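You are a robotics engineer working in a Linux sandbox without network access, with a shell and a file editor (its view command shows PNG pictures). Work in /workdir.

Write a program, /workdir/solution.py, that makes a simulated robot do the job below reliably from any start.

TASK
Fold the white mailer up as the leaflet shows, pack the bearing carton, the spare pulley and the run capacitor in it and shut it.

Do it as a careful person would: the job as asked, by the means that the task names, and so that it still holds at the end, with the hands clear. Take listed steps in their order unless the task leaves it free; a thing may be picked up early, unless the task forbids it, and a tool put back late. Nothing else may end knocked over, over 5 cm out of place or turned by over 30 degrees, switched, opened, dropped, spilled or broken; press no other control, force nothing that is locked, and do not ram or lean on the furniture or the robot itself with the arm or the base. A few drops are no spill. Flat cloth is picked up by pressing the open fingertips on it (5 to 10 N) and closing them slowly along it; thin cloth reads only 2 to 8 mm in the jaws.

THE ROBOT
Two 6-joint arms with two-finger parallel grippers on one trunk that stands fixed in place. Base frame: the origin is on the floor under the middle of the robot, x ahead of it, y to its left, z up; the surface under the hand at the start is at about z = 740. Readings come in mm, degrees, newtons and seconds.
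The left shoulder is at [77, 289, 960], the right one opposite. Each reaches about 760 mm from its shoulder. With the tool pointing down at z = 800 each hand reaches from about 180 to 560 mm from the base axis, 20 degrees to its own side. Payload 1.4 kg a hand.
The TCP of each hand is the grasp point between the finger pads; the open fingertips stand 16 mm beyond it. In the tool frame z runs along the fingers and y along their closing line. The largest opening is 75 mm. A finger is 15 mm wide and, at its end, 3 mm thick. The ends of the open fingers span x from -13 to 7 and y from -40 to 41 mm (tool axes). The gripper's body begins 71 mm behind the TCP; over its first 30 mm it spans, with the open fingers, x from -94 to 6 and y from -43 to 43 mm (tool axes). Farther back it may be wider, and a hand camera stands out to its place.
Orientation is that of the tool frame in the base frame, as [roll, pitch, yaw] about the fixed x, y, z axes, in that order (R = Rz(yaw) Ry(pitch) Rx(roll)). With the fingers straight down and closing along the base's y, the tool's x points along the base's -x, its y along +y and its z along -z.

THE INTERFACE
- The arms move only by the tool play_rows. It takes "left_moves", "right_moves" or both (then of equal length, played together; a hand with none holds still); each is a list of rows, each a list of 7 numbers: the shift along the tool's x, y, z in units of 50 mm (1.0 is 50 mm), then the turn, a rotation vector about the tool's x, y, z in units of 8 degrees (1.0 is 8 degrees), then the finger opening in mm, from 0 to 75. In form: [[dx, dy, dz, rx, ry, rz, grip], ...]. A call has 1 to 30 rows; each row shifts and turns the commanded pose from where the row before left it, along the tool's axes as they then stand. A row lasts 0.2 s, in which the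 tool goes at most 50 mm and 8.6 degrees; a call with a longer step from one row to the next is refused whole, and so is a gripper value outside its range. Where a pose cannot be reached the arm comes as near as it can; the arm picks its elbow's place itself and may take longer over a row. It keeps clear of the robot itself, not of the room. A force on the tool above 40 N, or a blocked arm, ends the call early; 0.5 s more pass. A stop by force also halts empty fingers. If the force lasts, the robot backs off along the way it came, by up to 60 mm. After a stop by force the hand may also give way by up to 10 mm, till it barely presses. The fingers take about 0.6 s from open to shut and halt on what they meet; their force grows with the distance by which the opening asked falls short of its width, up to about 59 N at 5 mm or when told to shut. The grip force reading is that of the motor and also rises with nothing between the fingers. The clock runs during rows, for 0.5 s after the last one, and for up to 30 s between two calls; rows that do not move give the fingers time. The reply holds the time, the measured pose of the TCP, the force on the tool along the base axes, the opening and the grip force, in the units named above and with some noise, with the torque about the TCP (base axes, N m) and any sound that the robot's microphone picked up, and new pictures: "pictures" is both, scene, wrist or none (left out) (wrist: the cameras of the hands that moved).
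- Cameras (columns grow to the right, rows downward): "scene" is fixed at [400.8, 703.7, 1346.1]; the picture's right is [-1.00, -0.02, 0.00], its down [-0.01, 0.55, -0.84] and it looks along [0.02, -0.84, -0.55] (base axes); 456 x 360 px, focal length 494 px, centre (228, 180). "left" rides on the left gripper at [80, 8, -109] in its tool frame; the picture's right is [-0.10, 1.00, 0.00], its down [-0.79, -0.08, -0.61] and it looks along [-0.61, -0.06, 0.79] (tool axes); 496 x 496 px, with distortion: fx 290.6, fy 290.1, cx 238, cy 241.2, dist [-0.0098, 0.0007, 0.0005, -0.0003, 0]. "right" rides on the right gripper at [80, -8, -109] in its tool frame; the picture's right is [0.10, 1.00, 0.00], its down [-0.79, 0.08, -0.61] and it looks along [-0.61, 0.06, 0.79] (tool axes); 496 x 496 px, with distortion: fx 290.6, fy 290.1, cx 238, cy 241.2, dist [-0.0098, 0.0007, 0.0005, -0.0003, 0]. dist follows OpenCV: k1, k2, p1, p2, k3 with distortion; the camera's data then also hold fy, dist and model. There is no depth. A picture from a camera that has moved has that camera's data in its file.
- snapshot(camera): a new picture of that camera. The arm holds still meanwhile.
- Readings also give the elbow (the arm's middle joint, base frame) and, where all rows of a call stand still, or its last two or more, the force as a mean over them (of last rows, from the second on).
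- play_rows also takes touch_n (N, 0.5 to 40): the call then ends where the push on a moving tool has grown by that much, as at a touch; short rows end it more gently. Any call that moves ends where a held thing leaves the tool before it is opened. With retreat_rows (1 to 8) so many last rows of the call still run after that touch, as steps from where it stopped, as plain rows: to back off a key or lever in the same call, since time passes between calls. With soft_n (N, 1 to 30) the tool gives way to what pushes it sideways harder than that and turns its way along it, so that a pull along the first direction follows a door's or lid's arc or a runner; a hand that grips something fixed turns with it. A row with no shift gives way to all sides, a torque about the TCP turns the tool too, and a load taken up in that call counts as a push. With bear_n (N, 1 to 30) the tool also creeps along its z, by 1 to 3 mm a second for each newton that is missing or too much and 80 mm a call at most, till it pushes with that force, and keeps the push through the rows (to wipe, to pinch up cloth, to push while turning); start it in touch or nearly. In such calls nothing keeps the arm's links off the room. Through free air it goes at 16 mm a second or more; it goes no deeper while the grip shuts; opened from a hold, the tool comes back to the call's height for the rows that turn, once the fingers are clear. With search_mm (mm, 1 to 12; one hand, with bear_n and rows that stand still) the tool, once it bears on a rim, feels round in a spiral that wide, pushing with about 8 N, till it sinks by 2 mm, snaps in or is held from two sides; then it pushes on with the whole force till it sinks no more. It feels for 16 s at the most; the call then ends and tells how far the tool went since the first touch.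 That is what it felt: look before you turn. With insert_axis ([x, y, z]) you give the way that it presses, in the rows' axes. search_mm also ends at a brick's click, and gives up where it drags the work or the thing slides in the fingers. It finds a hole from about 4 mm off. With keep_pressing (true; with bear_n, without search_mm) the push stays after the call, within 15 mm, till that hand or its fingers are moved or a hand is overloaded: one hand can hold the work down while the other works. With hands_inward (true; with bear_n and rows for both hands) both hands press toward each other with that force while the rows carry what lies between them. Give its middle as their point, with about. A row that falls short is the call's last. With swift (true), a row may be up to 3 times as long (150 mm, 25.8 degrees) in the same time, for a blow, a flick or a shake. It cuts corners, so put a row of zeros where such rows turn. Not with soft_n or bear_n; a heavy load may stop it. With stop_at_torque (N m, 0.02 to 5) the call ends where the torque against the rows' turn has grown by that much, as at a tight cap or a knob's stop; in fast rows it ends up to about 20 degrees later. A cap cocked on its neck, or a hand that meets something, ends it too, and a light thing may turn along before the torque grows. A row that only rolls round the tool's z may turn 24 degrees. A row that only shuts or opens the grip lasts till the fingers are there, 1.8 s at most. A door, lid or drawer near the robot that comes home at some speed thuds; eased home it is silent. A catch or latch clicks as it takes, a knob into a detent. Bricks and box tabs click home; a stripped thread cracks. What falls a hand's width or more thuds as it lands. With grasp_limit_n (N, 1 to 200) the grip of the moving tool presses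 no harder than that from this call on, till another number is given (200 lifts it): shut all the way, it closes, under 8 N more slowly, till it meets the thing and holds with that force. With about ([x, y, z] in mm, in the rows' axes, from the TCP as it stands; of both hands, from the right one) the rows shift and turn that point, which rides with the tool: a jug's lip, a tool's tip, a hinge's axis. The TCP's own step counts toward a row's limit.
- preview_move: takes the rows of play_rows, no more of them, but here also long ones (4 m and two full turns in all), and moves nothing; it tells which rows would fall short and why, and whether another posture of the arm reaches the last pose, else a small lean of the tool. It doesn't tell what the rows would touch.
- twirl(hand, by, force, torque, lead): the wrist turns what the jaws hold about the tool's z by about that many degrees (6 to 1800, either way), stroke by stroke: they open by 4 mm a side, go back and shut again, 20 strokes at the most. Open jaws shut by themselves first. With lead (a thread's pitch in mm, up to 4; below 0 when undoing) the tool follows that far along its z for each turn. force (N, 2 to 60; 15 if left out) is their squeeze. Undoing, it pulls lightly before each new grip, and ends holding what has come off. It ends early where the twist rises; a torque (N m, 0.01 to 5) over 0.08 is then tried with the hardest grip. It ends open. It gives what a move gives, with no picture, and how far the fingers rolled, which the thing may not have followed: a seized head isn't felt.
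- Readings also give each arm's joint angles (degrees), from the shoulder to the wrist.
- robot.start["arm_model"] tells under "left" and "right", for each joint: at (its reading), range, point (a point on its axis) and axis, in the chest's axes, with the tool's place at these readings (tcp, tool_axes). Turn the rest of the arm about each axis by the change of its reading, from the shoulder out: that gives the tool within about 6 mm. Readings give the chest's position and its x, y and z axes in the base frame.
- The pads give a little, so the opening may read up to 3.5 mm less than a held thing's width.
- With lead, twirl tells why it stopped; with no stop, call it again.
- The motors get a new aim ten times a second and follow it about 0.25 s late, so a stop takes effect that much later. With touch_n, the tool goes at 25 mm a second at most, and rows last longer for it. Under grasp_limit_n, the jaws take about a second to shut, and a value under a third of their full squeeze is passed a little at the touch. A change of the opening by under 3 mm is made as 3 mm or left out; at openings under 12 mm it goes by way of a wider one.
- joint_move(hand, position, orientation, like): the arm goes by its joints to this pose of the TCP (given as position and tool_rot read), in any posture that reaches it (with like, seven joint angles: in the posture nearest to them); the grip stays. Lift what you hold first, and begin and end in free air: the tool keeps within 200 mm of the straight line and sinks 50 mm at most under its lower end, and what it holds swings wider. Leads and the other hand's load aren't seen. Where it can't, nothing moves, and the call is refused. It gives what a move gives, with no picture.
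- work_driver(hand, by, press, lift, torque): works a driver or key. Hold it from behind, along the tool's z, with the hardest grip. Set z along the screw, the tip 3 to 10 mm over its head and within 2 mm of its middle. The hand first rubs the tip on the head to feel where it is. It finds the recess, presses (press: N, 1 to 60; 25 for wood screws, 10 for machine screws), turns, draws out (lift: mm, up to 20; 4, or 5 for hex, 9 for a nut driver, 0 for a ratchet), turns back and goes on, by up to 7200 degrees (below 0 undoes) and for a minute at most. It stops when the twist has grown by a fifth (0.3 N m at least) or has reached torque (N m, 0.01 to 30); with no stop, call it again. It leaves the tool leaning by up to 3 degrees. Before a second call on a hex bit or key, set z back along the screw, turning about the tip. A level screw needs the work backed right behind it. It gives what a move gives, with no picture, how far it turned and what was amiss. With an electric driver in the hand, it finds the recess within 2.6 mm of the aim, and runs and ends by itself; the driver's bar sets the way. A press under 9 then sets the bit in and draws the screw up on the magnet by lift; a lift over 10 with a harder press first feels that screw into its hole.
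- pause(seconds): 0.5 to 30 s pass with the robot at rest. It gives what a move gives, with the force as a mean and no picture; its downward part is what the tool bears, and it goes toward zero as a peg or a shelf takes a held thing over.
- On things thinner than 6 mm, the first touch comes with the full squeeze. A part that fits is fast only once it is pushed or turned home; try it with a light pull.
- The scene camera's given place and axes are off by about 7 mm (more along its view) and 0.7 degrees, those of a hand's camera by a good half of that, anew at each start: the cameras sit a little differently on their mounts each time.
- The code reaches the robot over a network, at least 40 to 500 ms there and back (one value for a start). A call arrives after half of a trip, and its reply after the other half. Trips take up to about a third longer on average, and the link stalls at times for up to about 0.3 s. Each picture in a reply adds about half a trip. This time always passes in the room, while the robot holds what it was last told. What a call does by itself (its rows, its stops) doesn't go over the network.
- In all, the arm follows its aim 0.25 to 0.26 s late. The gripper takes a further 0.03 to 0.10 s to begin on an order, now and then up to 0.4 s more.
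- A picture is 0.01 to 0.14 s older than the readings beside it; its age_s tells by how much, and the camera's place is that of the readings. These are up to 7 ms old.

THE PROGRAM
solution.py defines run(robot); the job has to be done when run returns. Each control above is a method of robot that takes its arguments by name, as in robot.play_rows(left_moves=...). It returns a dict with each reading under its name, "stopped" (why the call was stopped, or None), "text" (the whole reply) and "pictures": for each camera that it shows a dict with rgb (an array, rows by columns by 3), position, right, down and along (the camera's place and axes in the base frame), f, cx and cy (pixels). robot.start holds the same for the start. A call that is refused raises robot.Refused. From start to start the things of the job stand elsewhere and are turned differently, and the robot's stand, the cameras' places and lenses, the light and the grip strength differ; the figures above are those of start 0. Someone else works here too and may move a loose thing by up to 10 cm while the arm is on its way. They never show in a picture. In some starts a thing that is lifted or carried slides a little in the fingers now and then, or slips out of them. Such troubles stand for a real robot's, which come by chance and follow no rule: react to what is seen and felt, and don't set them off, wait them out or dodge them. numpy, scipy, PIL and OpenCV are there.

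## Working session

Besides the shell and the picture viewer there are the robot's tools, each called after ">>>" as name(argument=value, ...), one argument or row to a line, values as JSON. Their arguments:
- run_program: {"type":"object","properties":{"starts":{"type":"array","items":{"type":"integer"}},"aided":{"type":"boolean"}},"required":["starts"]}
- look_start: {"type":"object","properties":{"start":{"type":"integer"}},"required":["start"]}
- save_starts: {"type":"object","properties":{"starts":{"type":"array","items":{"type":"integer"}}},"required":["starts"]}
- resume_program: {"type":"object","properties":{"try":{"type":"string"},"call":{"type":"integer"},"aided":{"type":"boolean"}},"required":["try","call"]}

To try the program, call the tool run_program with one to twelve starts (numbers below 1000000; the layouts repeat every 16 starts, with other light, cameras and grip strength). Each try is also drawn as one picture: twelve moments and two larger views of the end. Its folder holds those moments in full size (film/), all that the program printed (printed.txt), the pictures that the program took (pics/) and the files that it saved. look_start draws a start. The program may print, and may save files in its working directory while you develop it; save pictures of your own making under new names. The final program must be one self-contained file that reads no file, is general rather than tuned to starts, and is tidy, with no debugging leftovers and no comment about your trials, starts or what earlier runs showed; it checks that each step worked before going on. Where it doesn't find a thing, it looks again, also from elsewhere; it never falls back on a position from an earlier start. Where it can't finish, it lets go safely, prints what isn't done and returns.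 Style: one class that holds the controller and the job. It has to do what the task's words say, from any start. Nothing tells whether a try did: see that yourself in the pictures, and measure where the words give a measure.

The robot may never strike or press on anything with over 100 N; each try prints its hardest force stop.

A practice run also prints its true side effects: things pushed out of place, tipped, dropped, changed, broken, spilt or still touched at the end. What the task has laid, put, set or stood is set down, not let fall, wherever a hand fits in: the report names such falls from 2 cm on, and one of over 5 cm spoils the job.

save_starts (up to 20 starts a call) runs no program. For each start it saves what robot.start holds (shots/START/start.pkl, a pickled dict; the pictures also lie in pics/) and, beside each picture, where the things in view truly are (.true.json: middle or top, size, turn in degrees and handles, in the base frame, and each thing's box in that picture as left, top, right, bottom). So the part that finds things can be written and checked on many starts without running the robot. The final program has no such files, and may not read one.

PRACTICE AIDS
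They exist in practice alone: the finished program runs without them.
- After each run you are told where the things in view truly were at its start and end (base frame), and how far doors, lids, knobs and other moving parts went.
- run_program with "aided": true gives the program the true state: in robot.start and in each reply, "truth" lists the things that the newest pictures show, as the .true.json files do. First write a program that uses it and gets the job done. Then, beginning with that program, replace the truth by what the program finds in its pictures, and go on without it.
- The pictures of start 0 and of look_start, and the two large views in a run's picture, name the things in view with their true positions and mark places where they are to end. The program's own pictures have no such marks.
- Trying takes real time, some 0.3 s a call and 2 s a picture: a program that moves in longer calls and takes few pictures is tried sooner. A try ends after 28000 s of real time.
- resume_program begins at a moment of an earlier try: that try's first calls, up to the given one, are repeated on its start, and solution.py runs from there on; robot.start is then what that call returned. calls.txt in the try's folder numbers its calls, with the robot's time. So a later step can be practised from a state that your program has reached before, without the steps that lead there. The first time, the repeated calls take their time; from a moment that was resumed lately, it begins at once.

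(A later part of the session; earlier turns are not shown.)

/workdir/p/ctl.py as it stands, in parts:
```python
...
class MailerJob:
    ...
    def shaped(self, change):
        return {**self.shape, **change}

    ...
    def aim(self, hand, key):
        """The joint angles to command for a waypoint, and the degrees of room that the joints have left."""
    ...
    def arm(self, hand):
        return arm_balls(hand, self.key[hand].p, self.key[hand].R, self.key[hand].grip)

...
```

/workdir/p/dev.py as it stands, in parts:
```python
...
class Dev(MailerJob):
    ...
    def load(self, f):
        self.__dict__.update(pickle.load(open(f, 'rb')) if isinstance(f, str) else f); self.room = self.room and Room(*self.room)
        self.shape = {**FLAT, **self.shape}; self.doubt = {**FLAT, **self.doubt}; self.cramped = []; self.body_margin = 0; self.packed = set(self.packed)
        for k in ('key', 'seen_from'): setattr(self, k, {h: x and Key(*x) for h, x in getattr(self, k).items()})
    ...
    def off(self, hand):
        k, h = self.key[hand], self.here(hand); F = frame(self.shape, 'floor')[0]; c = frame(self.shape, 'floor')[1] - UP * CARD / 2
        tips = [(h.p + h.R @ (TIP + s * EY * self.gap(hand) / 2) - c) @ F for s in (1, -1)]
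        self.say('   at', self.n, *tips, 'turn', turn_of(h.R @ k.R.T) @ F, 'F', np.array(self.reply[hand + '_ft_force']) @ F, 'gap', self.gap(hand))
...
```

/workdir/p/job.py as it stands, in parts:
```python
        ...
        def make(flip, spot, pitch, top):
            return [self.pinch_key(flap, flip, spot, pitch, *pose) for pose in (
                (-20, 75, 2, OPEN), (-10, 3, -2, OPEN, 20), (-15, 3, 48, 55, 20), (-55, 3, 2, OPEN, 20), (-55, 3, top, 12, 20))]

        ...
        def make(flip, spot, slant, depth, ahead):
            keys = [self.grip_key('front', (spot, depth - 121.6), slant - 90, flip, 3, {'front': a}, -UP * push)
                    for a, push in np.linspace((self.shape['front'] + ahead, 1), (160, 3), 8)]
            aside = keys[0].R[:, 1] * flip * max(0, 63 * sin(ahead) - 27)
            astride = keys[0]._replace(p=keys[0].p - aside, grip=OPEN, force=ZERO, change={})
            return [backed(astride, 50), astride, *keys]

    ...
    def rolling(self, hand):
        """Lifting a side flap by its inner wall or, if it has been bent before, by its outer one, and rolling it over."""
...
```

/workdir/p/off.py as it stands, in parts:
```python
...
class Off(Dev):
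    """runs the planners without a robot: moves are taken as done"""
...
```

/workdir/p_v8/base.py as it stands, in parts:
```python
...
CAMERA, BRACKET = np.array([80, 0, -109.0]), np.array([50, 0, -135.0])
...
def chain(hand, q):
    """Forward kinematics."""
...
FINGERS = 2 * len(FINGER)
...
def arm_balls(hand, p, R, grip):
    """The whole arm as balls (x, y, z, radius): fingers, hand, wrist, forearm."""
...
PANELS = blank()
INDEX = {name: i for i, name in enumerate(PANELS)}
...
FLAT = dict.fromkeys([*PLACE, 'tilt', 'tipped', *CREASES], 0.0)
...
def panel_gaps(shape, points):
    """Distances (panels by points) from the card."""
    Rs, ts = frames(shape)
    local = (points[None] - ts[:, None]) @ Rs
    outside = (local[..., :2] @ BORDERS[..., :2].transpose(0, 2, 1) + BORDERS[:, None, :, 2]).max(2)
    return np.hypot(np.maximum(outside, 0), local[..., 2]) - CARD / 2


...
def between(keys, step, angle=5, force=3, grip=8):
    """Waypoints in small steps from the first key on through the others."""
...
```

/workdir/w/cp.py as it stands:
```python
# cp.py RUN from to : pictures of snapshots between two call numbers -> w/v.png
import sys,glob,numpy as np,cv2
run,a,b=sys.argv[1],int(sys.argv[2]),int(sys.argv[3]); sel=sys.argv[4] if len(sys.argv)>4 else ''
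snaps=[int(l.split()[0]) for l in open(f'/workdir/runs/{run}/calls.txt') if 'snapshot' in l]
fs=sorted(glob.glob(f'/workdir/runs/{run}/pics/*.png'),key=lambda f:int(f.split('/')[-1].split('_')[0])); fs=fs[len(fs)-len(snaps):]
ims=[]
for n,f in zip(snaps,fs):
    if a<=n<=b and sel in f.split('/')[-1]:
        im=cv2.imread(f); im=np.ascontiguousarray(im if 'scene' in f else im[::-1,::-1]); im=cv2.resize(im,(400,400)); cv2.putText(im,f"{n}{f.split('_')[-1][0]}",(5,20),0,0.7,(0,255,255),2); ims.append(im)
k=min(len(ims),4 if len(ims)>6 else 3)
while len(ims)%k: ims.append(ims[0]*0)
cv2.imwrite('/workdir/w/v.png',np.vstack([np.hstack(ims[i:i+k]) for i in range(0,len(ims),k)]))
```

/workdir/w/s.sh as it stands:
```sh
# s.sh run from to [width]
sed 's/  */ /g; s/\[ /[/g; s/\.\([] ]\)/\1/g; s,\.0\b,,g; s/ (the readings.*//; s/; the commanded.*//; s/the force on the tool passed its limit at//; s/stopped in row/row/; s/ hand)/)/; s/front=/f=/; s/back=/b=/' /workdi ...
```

```bash
cd /workdir; ls -t runs | head -3; for r in $(ls -t runs | head -2); do sh w/s.sh $r 0 9999 190 | head -70; done
```

```text
062_start52
061_start45
060_start57
JOB 060_start52 341 roll
# 343 r 2 [366 211 -85] f=84 b=88 lfe=91 lbe=91 rfe=81 rbe=80 g[2]
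 plan r rolling q9 gap2 -1 [33 49 47 46]
 T 349 roll_side:1722 [367 213 -84] f=84 b=82 lfe=91 lbe=90 lo=7 rbe=80 {'lo': 0, 'ro': 22, 'front': 12, 'back': 12}
 at 349 [210.1 33.9 -34.9] [210.1 33.9 -34.9] turn [-0.2 -0.9 -1 ] F [2 1.1 -1.8] gap 0
 T 354 roll_side:1724 [365 212 -85] b=82 lfe=91 lbe=92 rfe=90 rbe=90 ro=90 rt=8 ri=6 {'lo': 0, 'ro': 2, 'back': 2}
 at 354 [87.8 29.8 111.6] [87.8 29.8 111.6] turn [0.2 0.4 0.6] F [2.3 0.2 1 ] gap 0
 T 357 roll_side:1728 [366 213 -85] b=82 lfe=91 lbe=91 rfe=100 rbe=101 ro=92 rt=48 ri=12 {'lo': 0, 'ro': 0, 'back': 0}
 at 357 [68.3 31.7 85.4] [97.8 31.5 36.7] turn [0 -1.1 -0.4] F [3.4 -0.6 3.8] gap 57
 T 360 roll_side:1728 [366 213 -85] b=82 lfe=91 lbe=91 rfe=99 rbe=97 ro=91 rt=79 ri=19 {'lo': 0, 'ro': 0, 'back': 0}
 at 360 [54.3 31.6 67.6] [96.7 31.4 30.8] turn [-0 -0.6 -0.2] F [2.5 -0.2 2.6] gap 56.1
 T 364 roll_side:1728 [365 214 -85] b=89 lfe=91 lbe=92 rfe=89 rbe=89 ro=88 rt=79 ri=52 {'lo': 0, 'ro': 0, 'back': 0}
 at 364 [67.6 29.4 54.2] [97.1 29.2 29.2] turn [-0.2 -1.8 -0 ] F [-1 1.5 3.7] gap 38.7
 T 367 roll_side:1728 [365 214 -85] b=89 lfe=91 lbe=92 rfe=89 rbe=89 ro=88 rt=81 ri=50 {'lo': 0, 'ro': 0, 'back': 0}
 at 367 [53 25.9 45.1] [95.1 26.3 26 ] turn [-0.6 -0.6 0.9] F [1.5 0.1 1.5] gap 46.2
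 T 370 roll_side:1728 [364 214 -86] f=83 b=89 lfe=91 rfe=89 rbe=89 ro=89 rt=82 ri=72 {'lo': 0, 'ro': 0, 'front': 0, 'back': 0}
 at 370 [61.5 25.4 30.6] [92.5 25.7 25.1] turn [-1.2 -0.3 0.8] F [0.9 -0.2 3.3] gap 31.5
 T 373 roll_side:1728 [364 215 -86] f=83 b=89 lfe=91 rfe=89 rbe=90 ro=89 rt=84 ri=83 {'lo': 0, 'ro': 0, 'front': 0, 'back': 0}
 at 373 [71.3 27.6 21.8] [93.7 27.7 21.6] turn [-1.2 0.5 0.4] F [0.8 -1.1 2.3] gap 22.4
TXT 374 row 2 (right): the held thing left the tool
 T 379 seat_tabs:1745 [364 213 -85] b=88 lfe=90 lbe=92 rfe=90 rbe=90 ro=90 rt=74 ri=106 {'lo': 0, 'ro': 0, 'back': 0}
 at 379 [85.4 29.2 21 ] [94.9 29.2 21 ] turn [-0.6 -0.1 0 ] F [-2.2 1.4 0.5] gap 9.5
 T 386 seat_tabs:1750 [365 213 -85] b=88 lfe=90 lbe=92 rfe=90 rbe=90 ro=90 rt=79 ri=101 {'lo': 0, 'ro': 0, 'back': 0}
 at 386 [85.6 26.8 17.3] [94.8 26.8 17.3] turn [-1.1 0 0.4] F [-1 0.2 9.7] gap 9.2
TXT 387 heard: click, click
 T 390 seat_tabs:1745 [364 212 -85] b=88 lfe=90 lbe=92 rfe=90 rbe=90 ro=90 rt=80 ri=99 {'lo': 0, 'ro': 0, 'back': 0}
 at 390 [84.7 27.8 19.3] [100.1 27.9 19.5] turn [-1.2 -0.8 0.6] F [-0.4 0.2 2.1] gap 15.4
 T 397 seat_tabs:1750 [365 211 -84] b=88 lfe=90 lbe=91 rfe=90 rbe=90 ro=90 rt=81 ri=100 {'lo': 0, 'ro': 0, 'back': 0}
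 at 397 [86.4 26.4 16.8] [95.6 26.4 16.8] turn [-1.4 -0.3 0.5] F [-0.2 0.9 10.8] gap 9.2
TXT 399 row 7 (right): the arm was blocked
 T 403 seat_tabs:1755 [383 202 -74] f=88 b=88 lfe=90 lbe=80 rfe=90 rbe=90 ro=90 rt=93 ri=87 {'lo': 0, 'ro': 0, 'front': 0, 'back': 0}
 at 403 [72.1 26.2 72.9] [72.1 26.2 72.9] turn [-0.2 -0.3 0.1] F [-0.8 0.3 -0.1] gap 0
END 404 105s, in calls 103s
JOB 060_start45 459 lid
 plan l bending_tuck q7 gap6 -1 [6 90 32 -8 124]
# 470 l 5 [397 -135 -97] f=90 b=90 lw=90 rw=91 
 T 477 bend_tuck:2066 [481 -153 -99] f=90 b=91 lid=30 tuck=74 {'lo': 6, 'front': 0, 'back': 14}
 at 477 [-2 39.7 155.7] [-2 40.5 153.8] turn [-4.1 1.1 -1.7] F [-0.5 -1 0.7] gap 2.1
 T 480 bend_tuck:2067 [473 -143 -97] f=90 b=91 lid=23 tuck=30 {'lo': 12, 'front': 0, 'back': 22}
 at 480 [-5.8 30.8 194.1] [-5.8 29.9 192.2] turn [0.9 -0.4 0.8] F [1.4 1.6 0.4] gap 2.1
# 490 l 5 [482 -143 -94] f=90 b=91 lid=10 tuck=38 lw=90 rw=91 g[2]
 SLIDE 490 [396 -135 -96]
 plan r sliding q4 gap7 -1 [33 -26]
# 497 r 3 [483 -142 -95] f=90 b=89 lid=9 tuck=38 lw=88 rw=91 
# 509 r 3 [392 -137 -95] f=89 b=88 lid=9 tuck=38 lw=88 rw=91 g[2]
 plan l bending_tuck q9 gap6 -1 [6 90 32 -8 123]
# 513 l 2 [393 -137 -95] f=89 b=90 lid=9 tuck=38 lw=88 rw=91 !! x:-4 
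 T 520 bend_tuck:2066 [483 -153 -98] f=89 b=91 lid=33 tuck=67 {'lo': 8, 'front': 0, 'back': 18}
 at 520 [-2.7 41 153.9] [-2.7 41.7 151.9] turn [-4.3 1 -1.4] F [-0.4 -0.5 0.6] gap 2.1
 T 523 bend_tuck:2067 [473 -142 -95] f=89 b=91 lid=24 tuck=27 {'lo': 14, 'front': 0, 'back': 26}
 at 523 [-6 33.4 195.4] [-5.9 32.5 193.6] turn [0.9 -0.2 1 ] F [1 3 0.6] gap 2.1
# 533 l 5 [486 -143 -94] f=89 b=91 lid=13 tuck=36 lw=88 rw=91 g[2]
 SLIDE 533 [396 -135 -96]
 plan l sliding q25 gap-2 1 [-60 -32]
# 541 l 4 [488 -143 -95] f=89 b=91 lid=11 tuck=35 lw=90 rw=91 
TROUBLE 545 shut the lid the left hand did not catch the card 
# 554 l 4 [514 -202 -99] f=89 b=89 lid=13 tuck=39 lw=90 rw=91 g[0]
 SLIDE 554 [396 -135 -96]
 plan r sliding q11 gap-0 -1 [-42 -6]
# 561 r 3 [515 -202 -100] f=89 b=90 lid=12 tuck=39 lw=89 rw=91 
# 572 r 3 [400 -135 -95] f=90 b=90 lid=12 tuck=39 lw=89 rw=91 g[2]
 plan l bending_tuck q7 gap6 -1 [6 90 31 -8 124]
# 577 l 2 [399 -135 -95] f=90 b=90 lid=12 tuck=39 lw=89 rw=91 !! x:-4 
 T 584 bend_tuck:2066 [492 -149 -98] f=90 b=91 lid=32 tuck=68 {'lo': 12, 'front': 0, 'back': 24}
 at 584 [-2.3 40.3 155.9] [-2.4 41.1 154 ] turn [-3.7 1 -1.6] F [-0.7 -0.6 0.1] gap 2.1
 T 587 bend_tuck:2067 [483 -140 -95] f=90 b=91 lid=25 tuck=25 {'lo': 14, 'front': 0, 'back': 30}
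 at 587 [-6.2 32.9 194.1] [-6.2 32 192.2] turn [0.9 -0.4 0.8] F [0.3 2 0.2] gap 2.1
# 596 l 5 [497 -142 -95] f=90 b=91 lid=13 tuck=36 lw=88 rw=91 g[2]
STUCK could not shut the lid: the left hand did not catch the card
END 596 403s, in calls 273s
```

```bash
cd /workdir
cat > w/t28.py <<'E'
exec(open('/workdir/p/off.py').read())
d=pickle.load(open('/workdir/runs/062_start52/ob343.pkl','rb')); c=Off(d['before'],False,True); c.shape={**FLAT,**d['after']}
m=c.rolling('right'); keys=m.make(-1,33,49,47,46); shut,pressed,wide,above,over,top=keys[12:]
path=between([pressed._replace(grip=9),wide,above,over],15); o=c.arm('left')
for i,k in enumerate(path):
    q,room=c.aim('right',k); b=arm_balls('right',k.p,k.R,k.grip); ch=chain('right',q)
    card=panel_gaps(c.shaped(k.change),b[:,:3])-b[:,3]
    for n in m.touch:
        if n in INDEX: card[INDEX[n]][:FINGERS]=99
    a,j=np.unravel_index(card.argmin(),card.shape)
    print(i+1,q.round(),round(room),'grip',round(k.grip),'arm',(cdist(b[:,:3],o[:,:3])-b[:,3:]-o[:,3]).min().round(),list(PANELS)[a],j-FINGERS,card.min().round(),'wrist',ch.wrist.round(),'fore',ch.forearm.round(),'cam',(ch.p+ch.R@CAMERA).round())
E
python3 w/t28.py; sed -n 56,62p runs/062_start52/calls.txt; grep -h "blocked" runs/05[6-9]*/out.txt runs/060*/out.txt | wc -l; grep -B3 "blocked" runs/05[7-9]*/out.txt runs/060*/out.txt | grep -E "blocked|rolling" | cut -c1-150 | head -20
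```

```text
1 [ 59.  55.  -4.  15. -31.  41.] 28 grip 15 arm 65.0 floor -40 17.0 wrist [299.  99. 886.] fore [284.  74. 954.] cam [238.  75. 766.]
2 [ 59.  54.  -4.  14. -32.  41.] 28 grip 22 arm 65.0 floor -40 17.0 wrist [301. 104. 898.] fore [285.  76. 964.] cam [245.  86. 774.]
3 [ 59.  53.  -5.  13. -32.  41.] 28 grip 28 arm 66.0 floor -40 17.0 wrist [304. 108. 910.] fore [286.  77. 974.] cam [253.  96. 784.]
4 [ 59.  52.  -6.  11. -33.  41.] 29 grip 34 arm 66.0 floor -40 17.0 wrist [307. 112. 922.] fore [287.  78. 985.] cam [260. 106. 794.]
5 [ 59.  51.  -6.  13. -33.  41.] 29 grip 39 arm 65.0 right front ear 12 17.0 wrist [307. 112. 935.] fore [287.  78. 998.] cam [260. 106. 807.]
6 [ 59.  49.  -7.  15. -33.  41.] 26 grip 44 arm 65.0 back -39 19.0 wrist [307. 112. 948.] fore [ 287.   78. 1011.] cam [260. 106. 820.]
7 [ 59.  48.  -7.  17. -33.  41.] 24 grip 50 arm 66.0 right wing -13 19.0 wrist [307. 111. 961.] fore [ 287.   78. 1024.] cam [260. 106. 833.]
8 [ 59.  46.  -8.  19. -33.  41.] 23 grip 55 arm 69.0 right wing -16 19.0 wrist [307. 111. 974.] fore [ 287.   77. 1037.] cam [260. 105. 846.]
9 [ 59.  45.  -9.  21. -33.  41.] 23 grip 60 arm 73.0 right wing -19 20.0 wrist [307. 111. 987.] fore [ 287.   77. 1050.] cam [261. 105. 859.]
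10 [ 58.  43.  -4.  16. -30.  42.] 23 grip 55 arm 85.0 right wing -19 20.0 wrist [308. 100. 986.] fore [ 286.   64. 1046.] cam [260. 105. 858.]
11 [ 57.  41.   1.  10. -28.  43.] 23 grip 50 arm 92.0 right wing -19 20.0 wrist [309.  90. 984.] fore [ 284.   51. 1042.] cam [260. 104. 857.]
12 [ 57.  39.   5.   4. -25.  45.] 23 grip 45 arm 96.0 right wing -19 20.0 wrist [310.  79. 981.] fore [ 283.   38. 1036.] cam [260. 104. 856.]
13 [ 56.  38.   9.  -2. -23.  46.] 23 grip 40 arm 101.0 right wing -19 20.0 wrist [310.  69. 977.] fore [ 281.   26. 1030.] cam [260. 104. 855.]
14 [ 55.  37.  13.  -7. -20.  48.] 23 grip 35 arm 105.0 right wing -19 20.0 wrist [311.  59. 972.] fore [ 280.   14. 1022.] cam [260. 103. 854.]
15 [ 54.  37.  16. -13. -17.  50.] 23 grip 30 arm 110.0 right wing -19 20.0 wrist [312.  49. 967.] fore [ 278.    3. 1014.] cam [260. 103. 852.]
16 [ 53.  36.  19. -19. -15.  52.] 23 grip 25 arm 113.0 right wing -19 20.0 wrist [312.  40. 960.] fore [ 277.   -7. 1004.] cam [260. 103. 851.]
17 [ 53.  36.  22. -25. -13.  54.] 23 grip 20 arm 117.0 right wing -19 20.0 wrist [313.  32. 953.] fore [276. -17. 994.] cam [260. 102. 849.]
18 [ 52.  37.  25. -31. -10.  56.] 23 grip 15 arm 119.0 right wing -19 20.0 wrist [313.  24. 945.] fore [274. -27. 983.] cam [259. 102. 847.]
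19 [ 51.  38.  27. -37.  -8.  59.] 23 grip 10 arm 121.0 right wing -19 20.0 wrist [314.  16. 936.] fore [273. -35. 971.] cam [259. 102. 845.]
20 [ 51.  39.  29. -44.  -6.  61.] 23 grip 5 arm 123.0 right wing -19 20.0 wrist [314.   9. 927.] fore [271. -43. 958.] cam [259. 102. 844.]
21 [ 50.  41.  31. -50.  -4.  64.] 22 grip 0 arm 123.0 lid -19 20.0 wrist [314.   3. 917.] fore [270. -49. 945.] cam [259. 103. 842.]
56 136.3 s play_rows
57 140.6 s play_rows
58 146.2 s play_rows
59 147.2 s play_rows
60 151.9 s play_rows
61 156.2 s play_rows
62 156.3 s snapshot
38
runs/057_start12/out.txt:TXT 198 stopped in row 22 (right hand): the arm was blocked (hand on something outside); the commanded pose is now the measur
runs/057_start12/out.txt:TXT 205 stopped in row 23 (right hand): the arm was blocked (hand on something outside); the commanded pose is now the measur
runs/057_start12/out.txt:TXT 212 stopped in row 22 (right hand): the arm was blocked (hand on something outside); the commanded pose is now the measur
runs/057_start12/out.txt:TXT 219 stopped in row 22 (right hand): the arm was blocked (hand on something outside); the commanded pose is now the measur
runs/057_start13/out.txt:TXT 189 stopped in row 21 (right hand): the arm was blocked (hand on something outside); the commanded pose is now the measur
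runs/057_start13/out.txt:TXT 196 stopped in row 21 (right hand): the arm was blocked (hand on something outside); the commanded pose is now the measur
runs/057_start17/out.txt:TXT 217 stopped in row 21 (right hand): the arm was blocked (hand on something outside); the commanded pose is now the measur
runs/057_start25/out.txt:TXT 209 stopped in row 23 (right hand): the arm was blocked (hand on something outside); the commanded pose is now the measur
runs/057_start25/out.txt:TXT 216 stopped in row 23 (right hand): the arm was blocked (hand on something outside); the commanded pose is now the measur
runs/057_start30/out.txt:TXT 175 stopped in row 20 (right hand): the arm was blocked (hand on something outside); the commanded pose is now the measur
runs/057_start8/out.txt:TXT 149 stopped in row 21 (right hand): the arm was blocked (hand on something outside); the commanded pose is now the measure
runs/058_start10/out.txt:TXT 166 stopped in row 21 (right hand): the arm was blocked (hand on something outside); the commanded pose is now the measur
runs/058_start10/out.txt:TXT 173 stopped in row 23 (right hand): the arm was blocked (hand on something outside); the commanded pose is now the measur
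runs/058_start10/out.txt:TXT 180 stopped in row 21 (right hand): the arm was blocked (hand on something outside); the commanded pose is now the measur
runs/058_start10/out.txt:TXT 214 stopped in row 21 (right hand): the arm was blocked (hand on something outside); the commanded pose is now the measur
runs/058_start11/out.txt:TXT 204 stopped in row 21 (right hand): the arm was blocked (hand on something outside); the commanded pose is now the measur
runs/058_start11/out.txt:TXT 217 stopped in row 22 (right hand): the arm was blocked (hand on something outside); the commanded pose is now the measur
runs/058_start11/out.txt:TXT 308 stopped in row 22 (right hand): the arm was blocked (hand on something outside); the commanded pose is now the measur
runs/058_start11/out.txt:TXT 316 stopped in row 22 (right hand): the arm was blocked (hand on something outside); the commanded pose is now the measur
runs/058_start25/out.txt:TXT 203 stopped in row 23 (right hand): the arm was blocked (hand on something outside); the commanded pose is now the measur
```

```bash
cd /workdir && grep -h blocked runs/062*/out.txt runs/060*/out.txt | cut -c1-140; python3 w/cp.py 062_start52 36 63
```

```text
TXT 399 stopped in row 7 (right hand): the arm was blocked; the commanded pose is now the measured one
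TXT 338 stopped in row 7 (left hand): the arm was blocked; the commanded pose is now the measured one
TXT 402 stopped in row 7 (right hand): the arm was blocked; the commanded pose is now the measured one
TXT 240 stopped in row 25 (right hand): the arm was blocked (hand on something outside); the commanded pose is now the measured one
TXT 445 stopped in row 7 (right hand): the arm was blocked; the commanded pose is now the measured one
TXT 382 stopped in row 7 (right hand): the arm was blocked; the commanded pose is now the measured one
TXT 258 stopped in row 25 (left hand): the arm was blocked (hand on something outside); the commanded pose is now the measured one
TXT 297 stopped in row 25 (left hand): the arm was blocked (hand on something outside); the commanded pose is now the measured one
TXT 459 stopped in row 7 (right hand): the arm was blocked; the commanded pose is now the measured one
```

View /workdir/w/v.png

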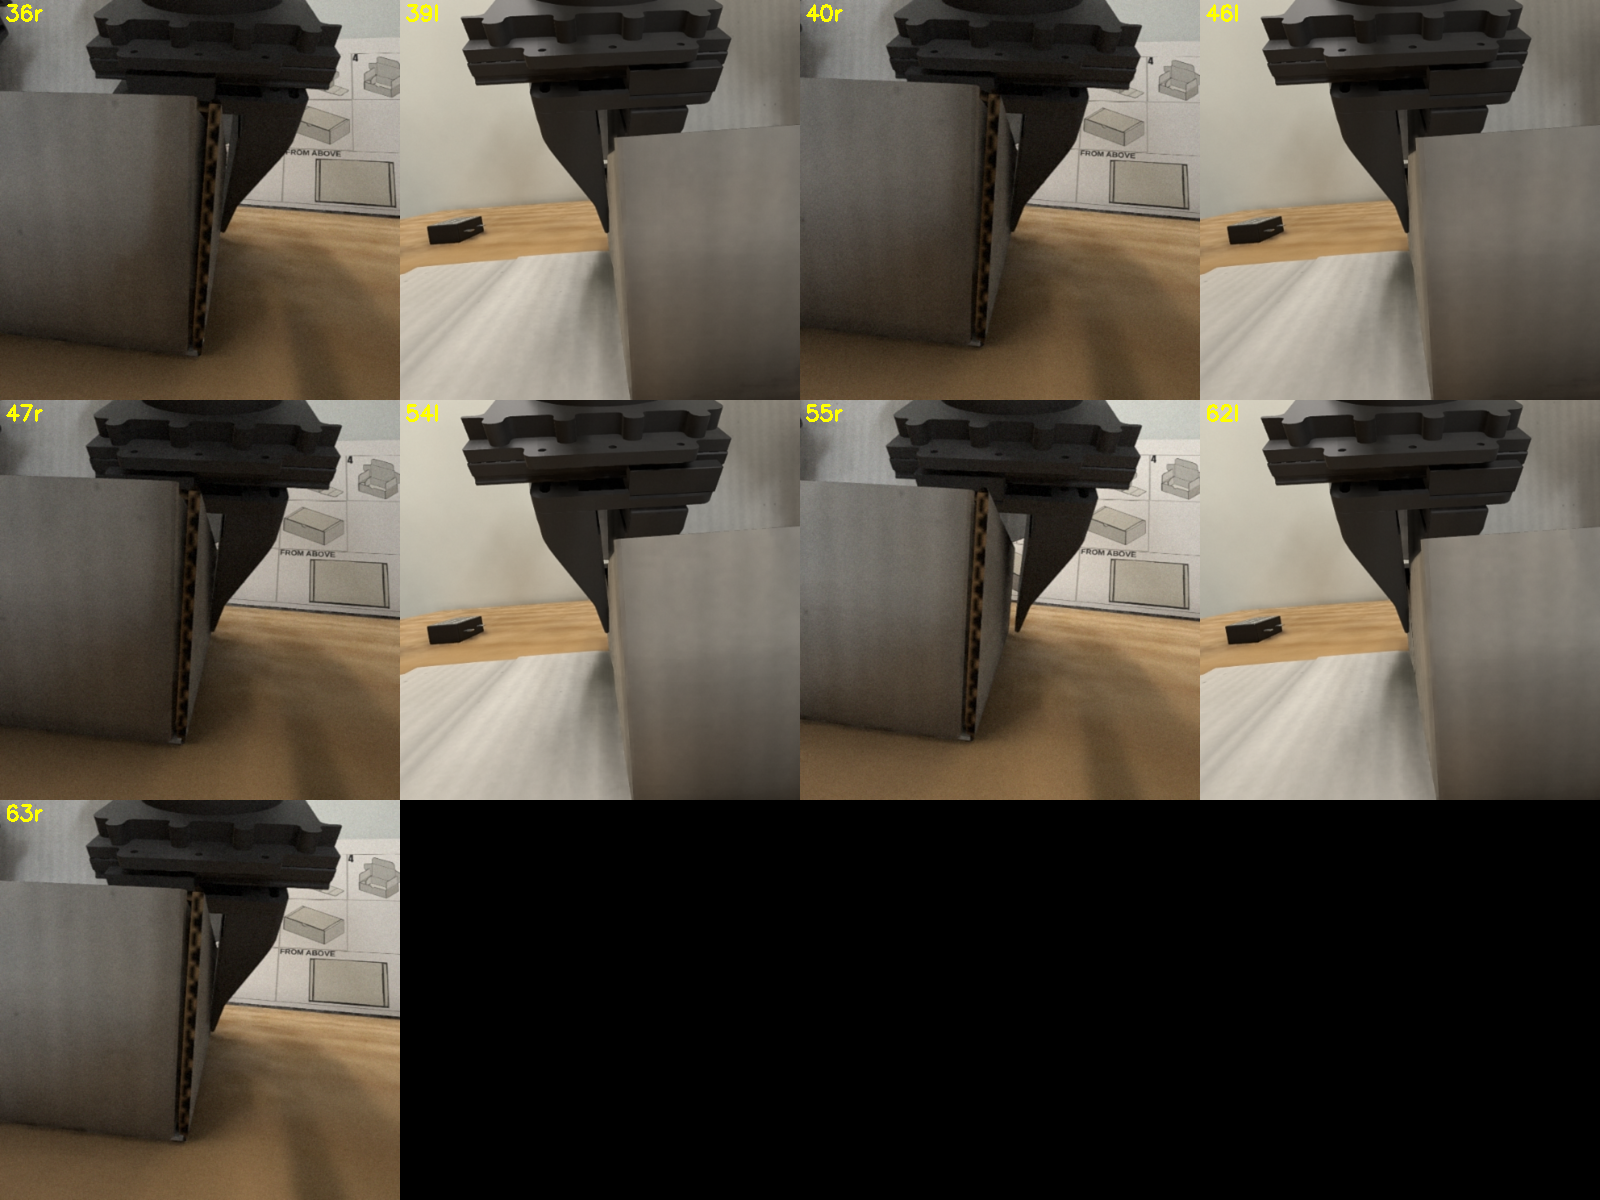

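```bash
cd /workdir && for f in $(grep -l "row 7 (.* hand): the arm was blocked" runs/05[7-9]*/out.txt runs/060*/out.txt); do echo $f; grep -B9 -A2 "row 7 (.* hand): the arm was blocked" $f | grep -E "rolling|TXT|^#" | cut -c1-140; done; for r in runs/060*; do echo "${r#runs/} $(grep -E 'rolling|click' $r/out.txt | sed 's/ *plan \(.\) rolling /\1 /; s/TXT [0-9]* heard://; s/\.//g; s/  */ /g' | tr '\n' '|' | cut -c1-170)"; done
```

```text
runs/059_start20/out.txt
# 555 l 2 [390 238 -84] front=85 back=43 lfe=84 lbe=80 rfe=83 rbe=81   
# 562 r 2 [392 236 -84] front=85 back=89 lfe=84 lbe=86 rfe=83 rbe=81   g[2]
  plan r rolling q20 gap8 -1 [33. 49. 44. 44.]
TXT 585 heard: click, click stopped in row 2 (right hand): the held thing left the tool; the commanded pose is now the measured one
TXT 595 stopped in row 7 (right hand): the arm was blocked; the commanded pose is now the measured one
runs/059_start28/out.txt
# 341 l 2 [408 209 -85] front=85 back=32 lfe=80 lbe=80 rfe=80 rbe=84  run:13/87 
# 348 r 2 [409 213 -85] front=85 back=89 lfe=80 lbe=83 rfe=80 rbe=84  run:13/87 g[2]
  plan r rolling q20 gap-1 -1 [36. 49. 49. 44.]
TXT 370 heard: click, click stopped in row 2 (right hand): the held thing left the tool; the commanded pose is now the measured one
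TXT 380 stopped in row 7 (right hand): the arm was blocked; the commanded pose is now the measured one
runs/060_start22/out.txt
# 299 r 2 [ 382 -165  -97] front=85 back=34 lfe=79 lbe=80 rfe=89 rbe=79   
# 306 l 2 [ 388 -168  -97] front=85 back=90 lfe=79 lbe=80 rfe=89 rbe=89   g[2]
  plan l rolling q24 gap8 1 [34. 51. 45. 47.]
TXT 328 stopped in row 2 (left hand): the held thing left the tool; the commanded pose is now the measured one
TXT 330 heard: click, click
TXT 338 stopped in row 7 (left hand): the arm was blocked; the commanded pose is now the measured one
runs/060_start28/out.txt
# 365 l 2 [373 212 -88] front=85 back=31 lfe=86 lbe=82 rfe=82 rbe=80  run:15/73 
# 372 r 2 [378 216 -90] front=85 back=91 lfe=85 lbe=88 rfe=82 rbe=80  bea:2/-16 run:15/73 g[2]
  plan r rolling q6 gap5 -1 [30. 49. 43. 42.]
TXT 400 heard: click, click
TXT 402 stopped in row 7 (right hand): the arm was blocked; the commanded pose is now the measured one
runs/060_start47/out.txt
# 413 r 2 [380 224 -87] front=85 back=90 lfe=87 lbe=87 rfe=81 rbe=80  run:13/-83 g[2]
  plan r rolling q11 gap5 -1 [28. 49. 44. 45.]
TXT 435 stopped in row 2 (right hand): the held thing left the tool; the commanded pose is now the measured one
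TXT 436 stopped (right hand): the held thing left the tool; the commanded pose is now the measured one
TXT 443 heard: click, click
TXT 445 stopped in row 7 (right hand): the arm was blocked; the commanded pose is now the measured one
runs/060_start52/out.txt
# 334 l 2 [366 208 -85] front=84 back=30 lfe=91 lbe=79 rfe=81 rbe=80  run:6/-83 
# 341 r 2 [366 211 -85] front=84 back=88 lfe=91 lbe=91 rfe=81 rbe=80   g[2]
  plan r rolling q9 gap2 -1 [33. 49. 47. 46.]
TXT 364 stopped in row 2 (right hand): the held thing left the tool; the commanded pose is now the measured one
TXT 382 stopped in row 7 (right hand): the arm was blocked; the commanded pose is now the measured one
# 402 r 2 [365 207 -84] front=81 back=46 lfe=90 lbe=80 rfe=81 rbe=80 ro=13 rt=39 ri=62 !! ro:10 ri:-19  g[9, 9, 9, 9, 2]
runs/060_start60/out.txt
# 416 l 2 [406 209 -83] front=85 back=36 lfe=81 lbe=81 rfe=82 rbe=85  run:9/81 
# 423 r 2 [406 211 -83] front=85 back=90 lfe=81 lbe=82 rfe=81 rbe=85  run:9/81 g[2]
  plan r rolling q23 gap1 -1 [38. 49. 49. 48.]
TXT 457 heard: click, click
TXT 459 stopped in row 7 (right hand): the arm was blocked; the commanded pose is now the measured one
060_start18 l q14 gap11 1 [30 51 43 44]|l q14 gap12 1 [29 52 40 41]|l q25 gap12 1 [30 51 41 41]|l q20 gap11 1 [31 53 42 43]|l q24 gap12 1 [29 54 39 40]|l q27 gap11 1 [32 53 38 44]|l 
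060_start22 l q24 gap8 1 [34 51 45 47]| click, click|r q5 gap8 -1 [ 8 49 25 41]| click, click stopped in row 2 (right hand): the held thing left the tool; the commanded pose is now t
060_start28 r q6 gap5 -1 [30 49 43 42]| click, click|l q7 gap11 1 [ 2 53 22 34]| click, click|
060_start37 l q3 gap6 1 [24 53 33 42]| click, click|r q1 gap-1 -1 [20 49 35 34]| click, click|
060_start39 l q13 gap11 1 [30 54 42 43]| click, click|r q9 gap-2 -1 [ 4 49 15 47]| click, click|
060_start45 l q17 gap11 1 [29 53 41 41]| click, click|r q7 gap3 -1 [-5 49 15 35]| click, click|
060_start47 r q11 gap5 -1 [28 49 44 45]| click, click|l q8 gap12 1 [ 0 53 20 28]| click, click|
060_start52 r q9 gap2 -1 [33 49 47 46]|r q23 gap11 -1 [31 54 39 40]|
060_start56 r q16 gap11 -1 [28 53 41 41]| click, click|l q7 gap11 1 [ 0 53 20 28]| click, click|
060_start57 l q24 gap13 1 [26 51 40 40]| click, click|r q12 gap19 -1 [ 0 53 28 28]| click, click|
060_start60 r q23 gap1 -1 [38 49 49 48]| click, click|l q13 gap12 1 [-3 53 20 27]| click, click|
060_start62 l q18 gap11 1 [30 53 42 42]| click, click|r q5 gap8 -1 [-4 49 35 27]| click, click stopped in row 2 (right hand): the held thing left the tool; the commanded pose is now 
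```

```bash
cd /workdir && cat > w/t29.py <<'E'
import re,glob
for f in sorted(glob.glob('/workdir/runs/05[89]*/out.txt')+glob.glob('/workdir/runs/060*/out.txt')):
    L=open(f).read().split('\n'); out=[]
    for i,l in enumerate(L):
        if 'rolling' in l and 'plan' in l:
            v=re.findall(r'-?\d+',l.split('rolling')[1]); r3=None; ev=''
            for m in L[i+1:]:
                if 'roll3' in m: r3=int(m.split()[1]); ang=re.findall(r'[lr][ti]=(\d+)',m)
                elif m.startswith('TXT') and r3: ev+=f" {int(m.split()[1])-r3}{'C'*m.count('click')}{'L'*('left the tool' in m)}{'B'*('blocked' in m)}{'F'*('force' in m)}"
                elif m.startswith(('#','==','TROUBLE','  plan')): break
            if r3: out.append(f"gap{v[1]} s{v[3]} p{v[6]} {'/'.join(ang)}:{ev}")
    if out: print(f.split('/')[-2],' | '.join(out[:3]))
E
python3 w/t29.py
```

```text
058_start10 gap12 s29 p43 98/32: 3L 11CC | gap13 s3 p36 98/33: 3L 11CC
058_start11 gap11 s28 p40 87/47: 2L 12CC | gap11 s7 p34 93/12: | gap13 s6 p34 103/8:
058_start17 gap11 s31 p43 85/41: 8CC | gap11 s9 p38 99/22: 18CC
058_start25 gap11 s27 p40 98/37: 15CC | gap12 s-2 p28 100/24: 6CC
058_start3 gap12 s31 p42 95/38: 3CCL | gap11 s-3 p35 100/32: 3L 11CC
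058_start30 gap12 s27 p41 91/36: 3L 18CC | gap11 s17 p35 99/26: 6CC 20 23 26
058_start5 gap11 s32 p43 92/46: 2L 6L 15CC | gap3 s-2 p36 100/23: 6CC
058_start6 gap11 s31 p43 93/38: 8CC | gap13 s0 p28 99/23: 3CCL
058_start8 gap12 s29 p41 92/30: 8CC | gap11 s0 p28 99/22: 9CC
059_start11 gap11 s31 p42 84/41: 3L 4L 11CC | gap11 s9 p28 99/26: 15CC
059_start17 gap12 s30 p42 86/43: 8CC | gap12 s3 p38 99/24: 39CC
059_start20 gap8 s33 p44 98/36: 3CCL 13B | gap14 s0 p35 100/27: 3CCL
059_start22 gap11 s29 p41 96/42: 3L 4L 11CC | gap1 s-8 p35 98/22: 2L 11CC
059_start28 gap-1 s36 p44 94/35: 3CCL 13B | gap11 s0 p28 98/31: 3L 4L 5L 11CC
059_start31 gap1 s31 p45 86/48: 3L 11CC | gap14 s1 p32 98/26: 3CCL
059_start41 gap10 s33 p45 98/32: 3L 12CC | gap16 s4 p30 99/26: 8CC
059_start46 gap11 s31 p44 98/42: 3L 4L 11CC | gap11 s-1 p28 99/28: 9CC
060_start18 gap12 s29 p41 43/7: | gap12 s30 p41 43/8: | gap11 s31 p43 43/7:
060_start22 gap8 s34 p47 96/32: 3L 5CC 13B | gap8 s8 p41 98/33: 3CCL
060_start28 gap5 s30 p42 98/25: 8CC 10B | gap11 s2 p34 98/34: 8CC
060_start37 gap6 s24 p42 98/33: 3L 7CC | gap-1 s20 p34 99/31: 8CC
060_start39 gap11 s30 p43 95/35: 3L 11CC | gap-2 s4 p47 99/30: 10CC
060_start45 gap11 s29 p41 87/40: 3L 19CC | gap3 s-5 p35 98/30: 8CC
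060_start47 gap5 s28 p45 95/31: 3L 4L 11CC 13B | gap12 s0 p28 98/31: 3L 11CC
060_start52 gap2 s33 p46 74/67: 3L 21B | gap11 s31 p40 30/53:
060_start56 gap11 s28 p41 87/50: 2L 6L 14CC | gap11 s0 p28 98/30: 6CC
060_start57 gap13 s26 p40 94/36: 3L 12CC | gap19 s0 p28 99/32: 15CC
060_start60 gap1 s38 p48 99/31: 15CC 17B | gap12 s-3 p27 99/27: 9CC
060_start62 gap11 s30 p42 98/36: 3L 4CC | gap8 s-4 p27 98/34: 3CCL
```

```bash
cd /workdir && ls p p_v8 && wc -l p/*.py && cat p/mk.sh && cat p/x1.py && cat p/xall.py p/xf.py
```

```text
p:
base.py
ctl.py
dev.py
job.py
look.py
mk.sh
off.py
sight.py
x1.py
x2.py
x3.py
x4.py
xall.py
xf.py

p_v8:
base.py
ctl.py
dev.py
job.py
look.py
mk.sh
off.py
sight.py
x1.py
x2.py
x3.py
x4.py
xall.py
xf.py
   343 p/base.py
   290 p/ctl.py
   130 p/dev.py
   831 p/job.py
   202 p/look.py
   115 p/off.py
   492 p/sight.py
    13 p/x1.py
     4 p/x2.py
     8 p/x3.py
    28 p/x4.py
     5 p/xall.py
    10 p/xf.py
  2471 total
cd /workdir; cat p/base.py p/sight.py p/ctl.py p/look.py p/job.py p/dev.py "$@" > solution.py; python3 -m py_compile solution.py
RES = {}
def exp(c):
    t = c.robot.start['time_s']
    for run, n, what in JOBS:
        line = [l for l in open(f'/workdir/runs/{run}/calls.txt') if l.split()[0] == str(n)][0]
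        if abs(float(line.split()[1]) - t) < 1.5: break
    else: raise Exception(f'no job for {t}')
    c.say('JOB', run, n, what)
    if what == 'lid':
        c.resume(run, n); c.VERBOSE = ('bend_tuck', 'shut_lid'); c.repeat('shut the lid', lambda: c.shape['lid'] > 85, c.shut_lid, 4)
    if what == 'roll':
        c.resume_ob(run, n); c.VERBOSE = ('roll_side', 'seat_tabs'); c.roll_side('right')
JOBS = [('060_start45', 459, 'lid'), ('060_start39', 581, 'lid'), ('060_start52', 341, 'roll'), ('060_start45', 515, 'lid'), ('059_start28', 547, 'lid')]
def exp(c):
    try: c.survey(); c.work(); c.say('DONE')
    except Stuck as e: c.say('STUCK', e)
    c.hands_off()
    for h in HANDS: c.watch(h)
def exp(c):
    here = np.r_[c.robot.start['left_position'], c.robot.start['right_position']]
    k = min(range(16), key=lambda k: np.abs(here - np.r_[[pickle.load(open(f'/workdir/shots/{k}/start.pkl', 'rb'))[h + '_position'] for h in HANDS]].ravel()).sum())
    c.say('LAYOUT', k)
    if k == 2: c.ABORT = {0: 1}
    if k == 9: PARTS['run capacitor'] = PARTS['run capacitor']._replace(slot=(33, -37))
    try: c.survey(); c.work(); c.say('DONE')
    except Stuck as e: c.say('STUCK', e)
    c.hands_off()
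    for h in HANDS: c.watch(h)
```

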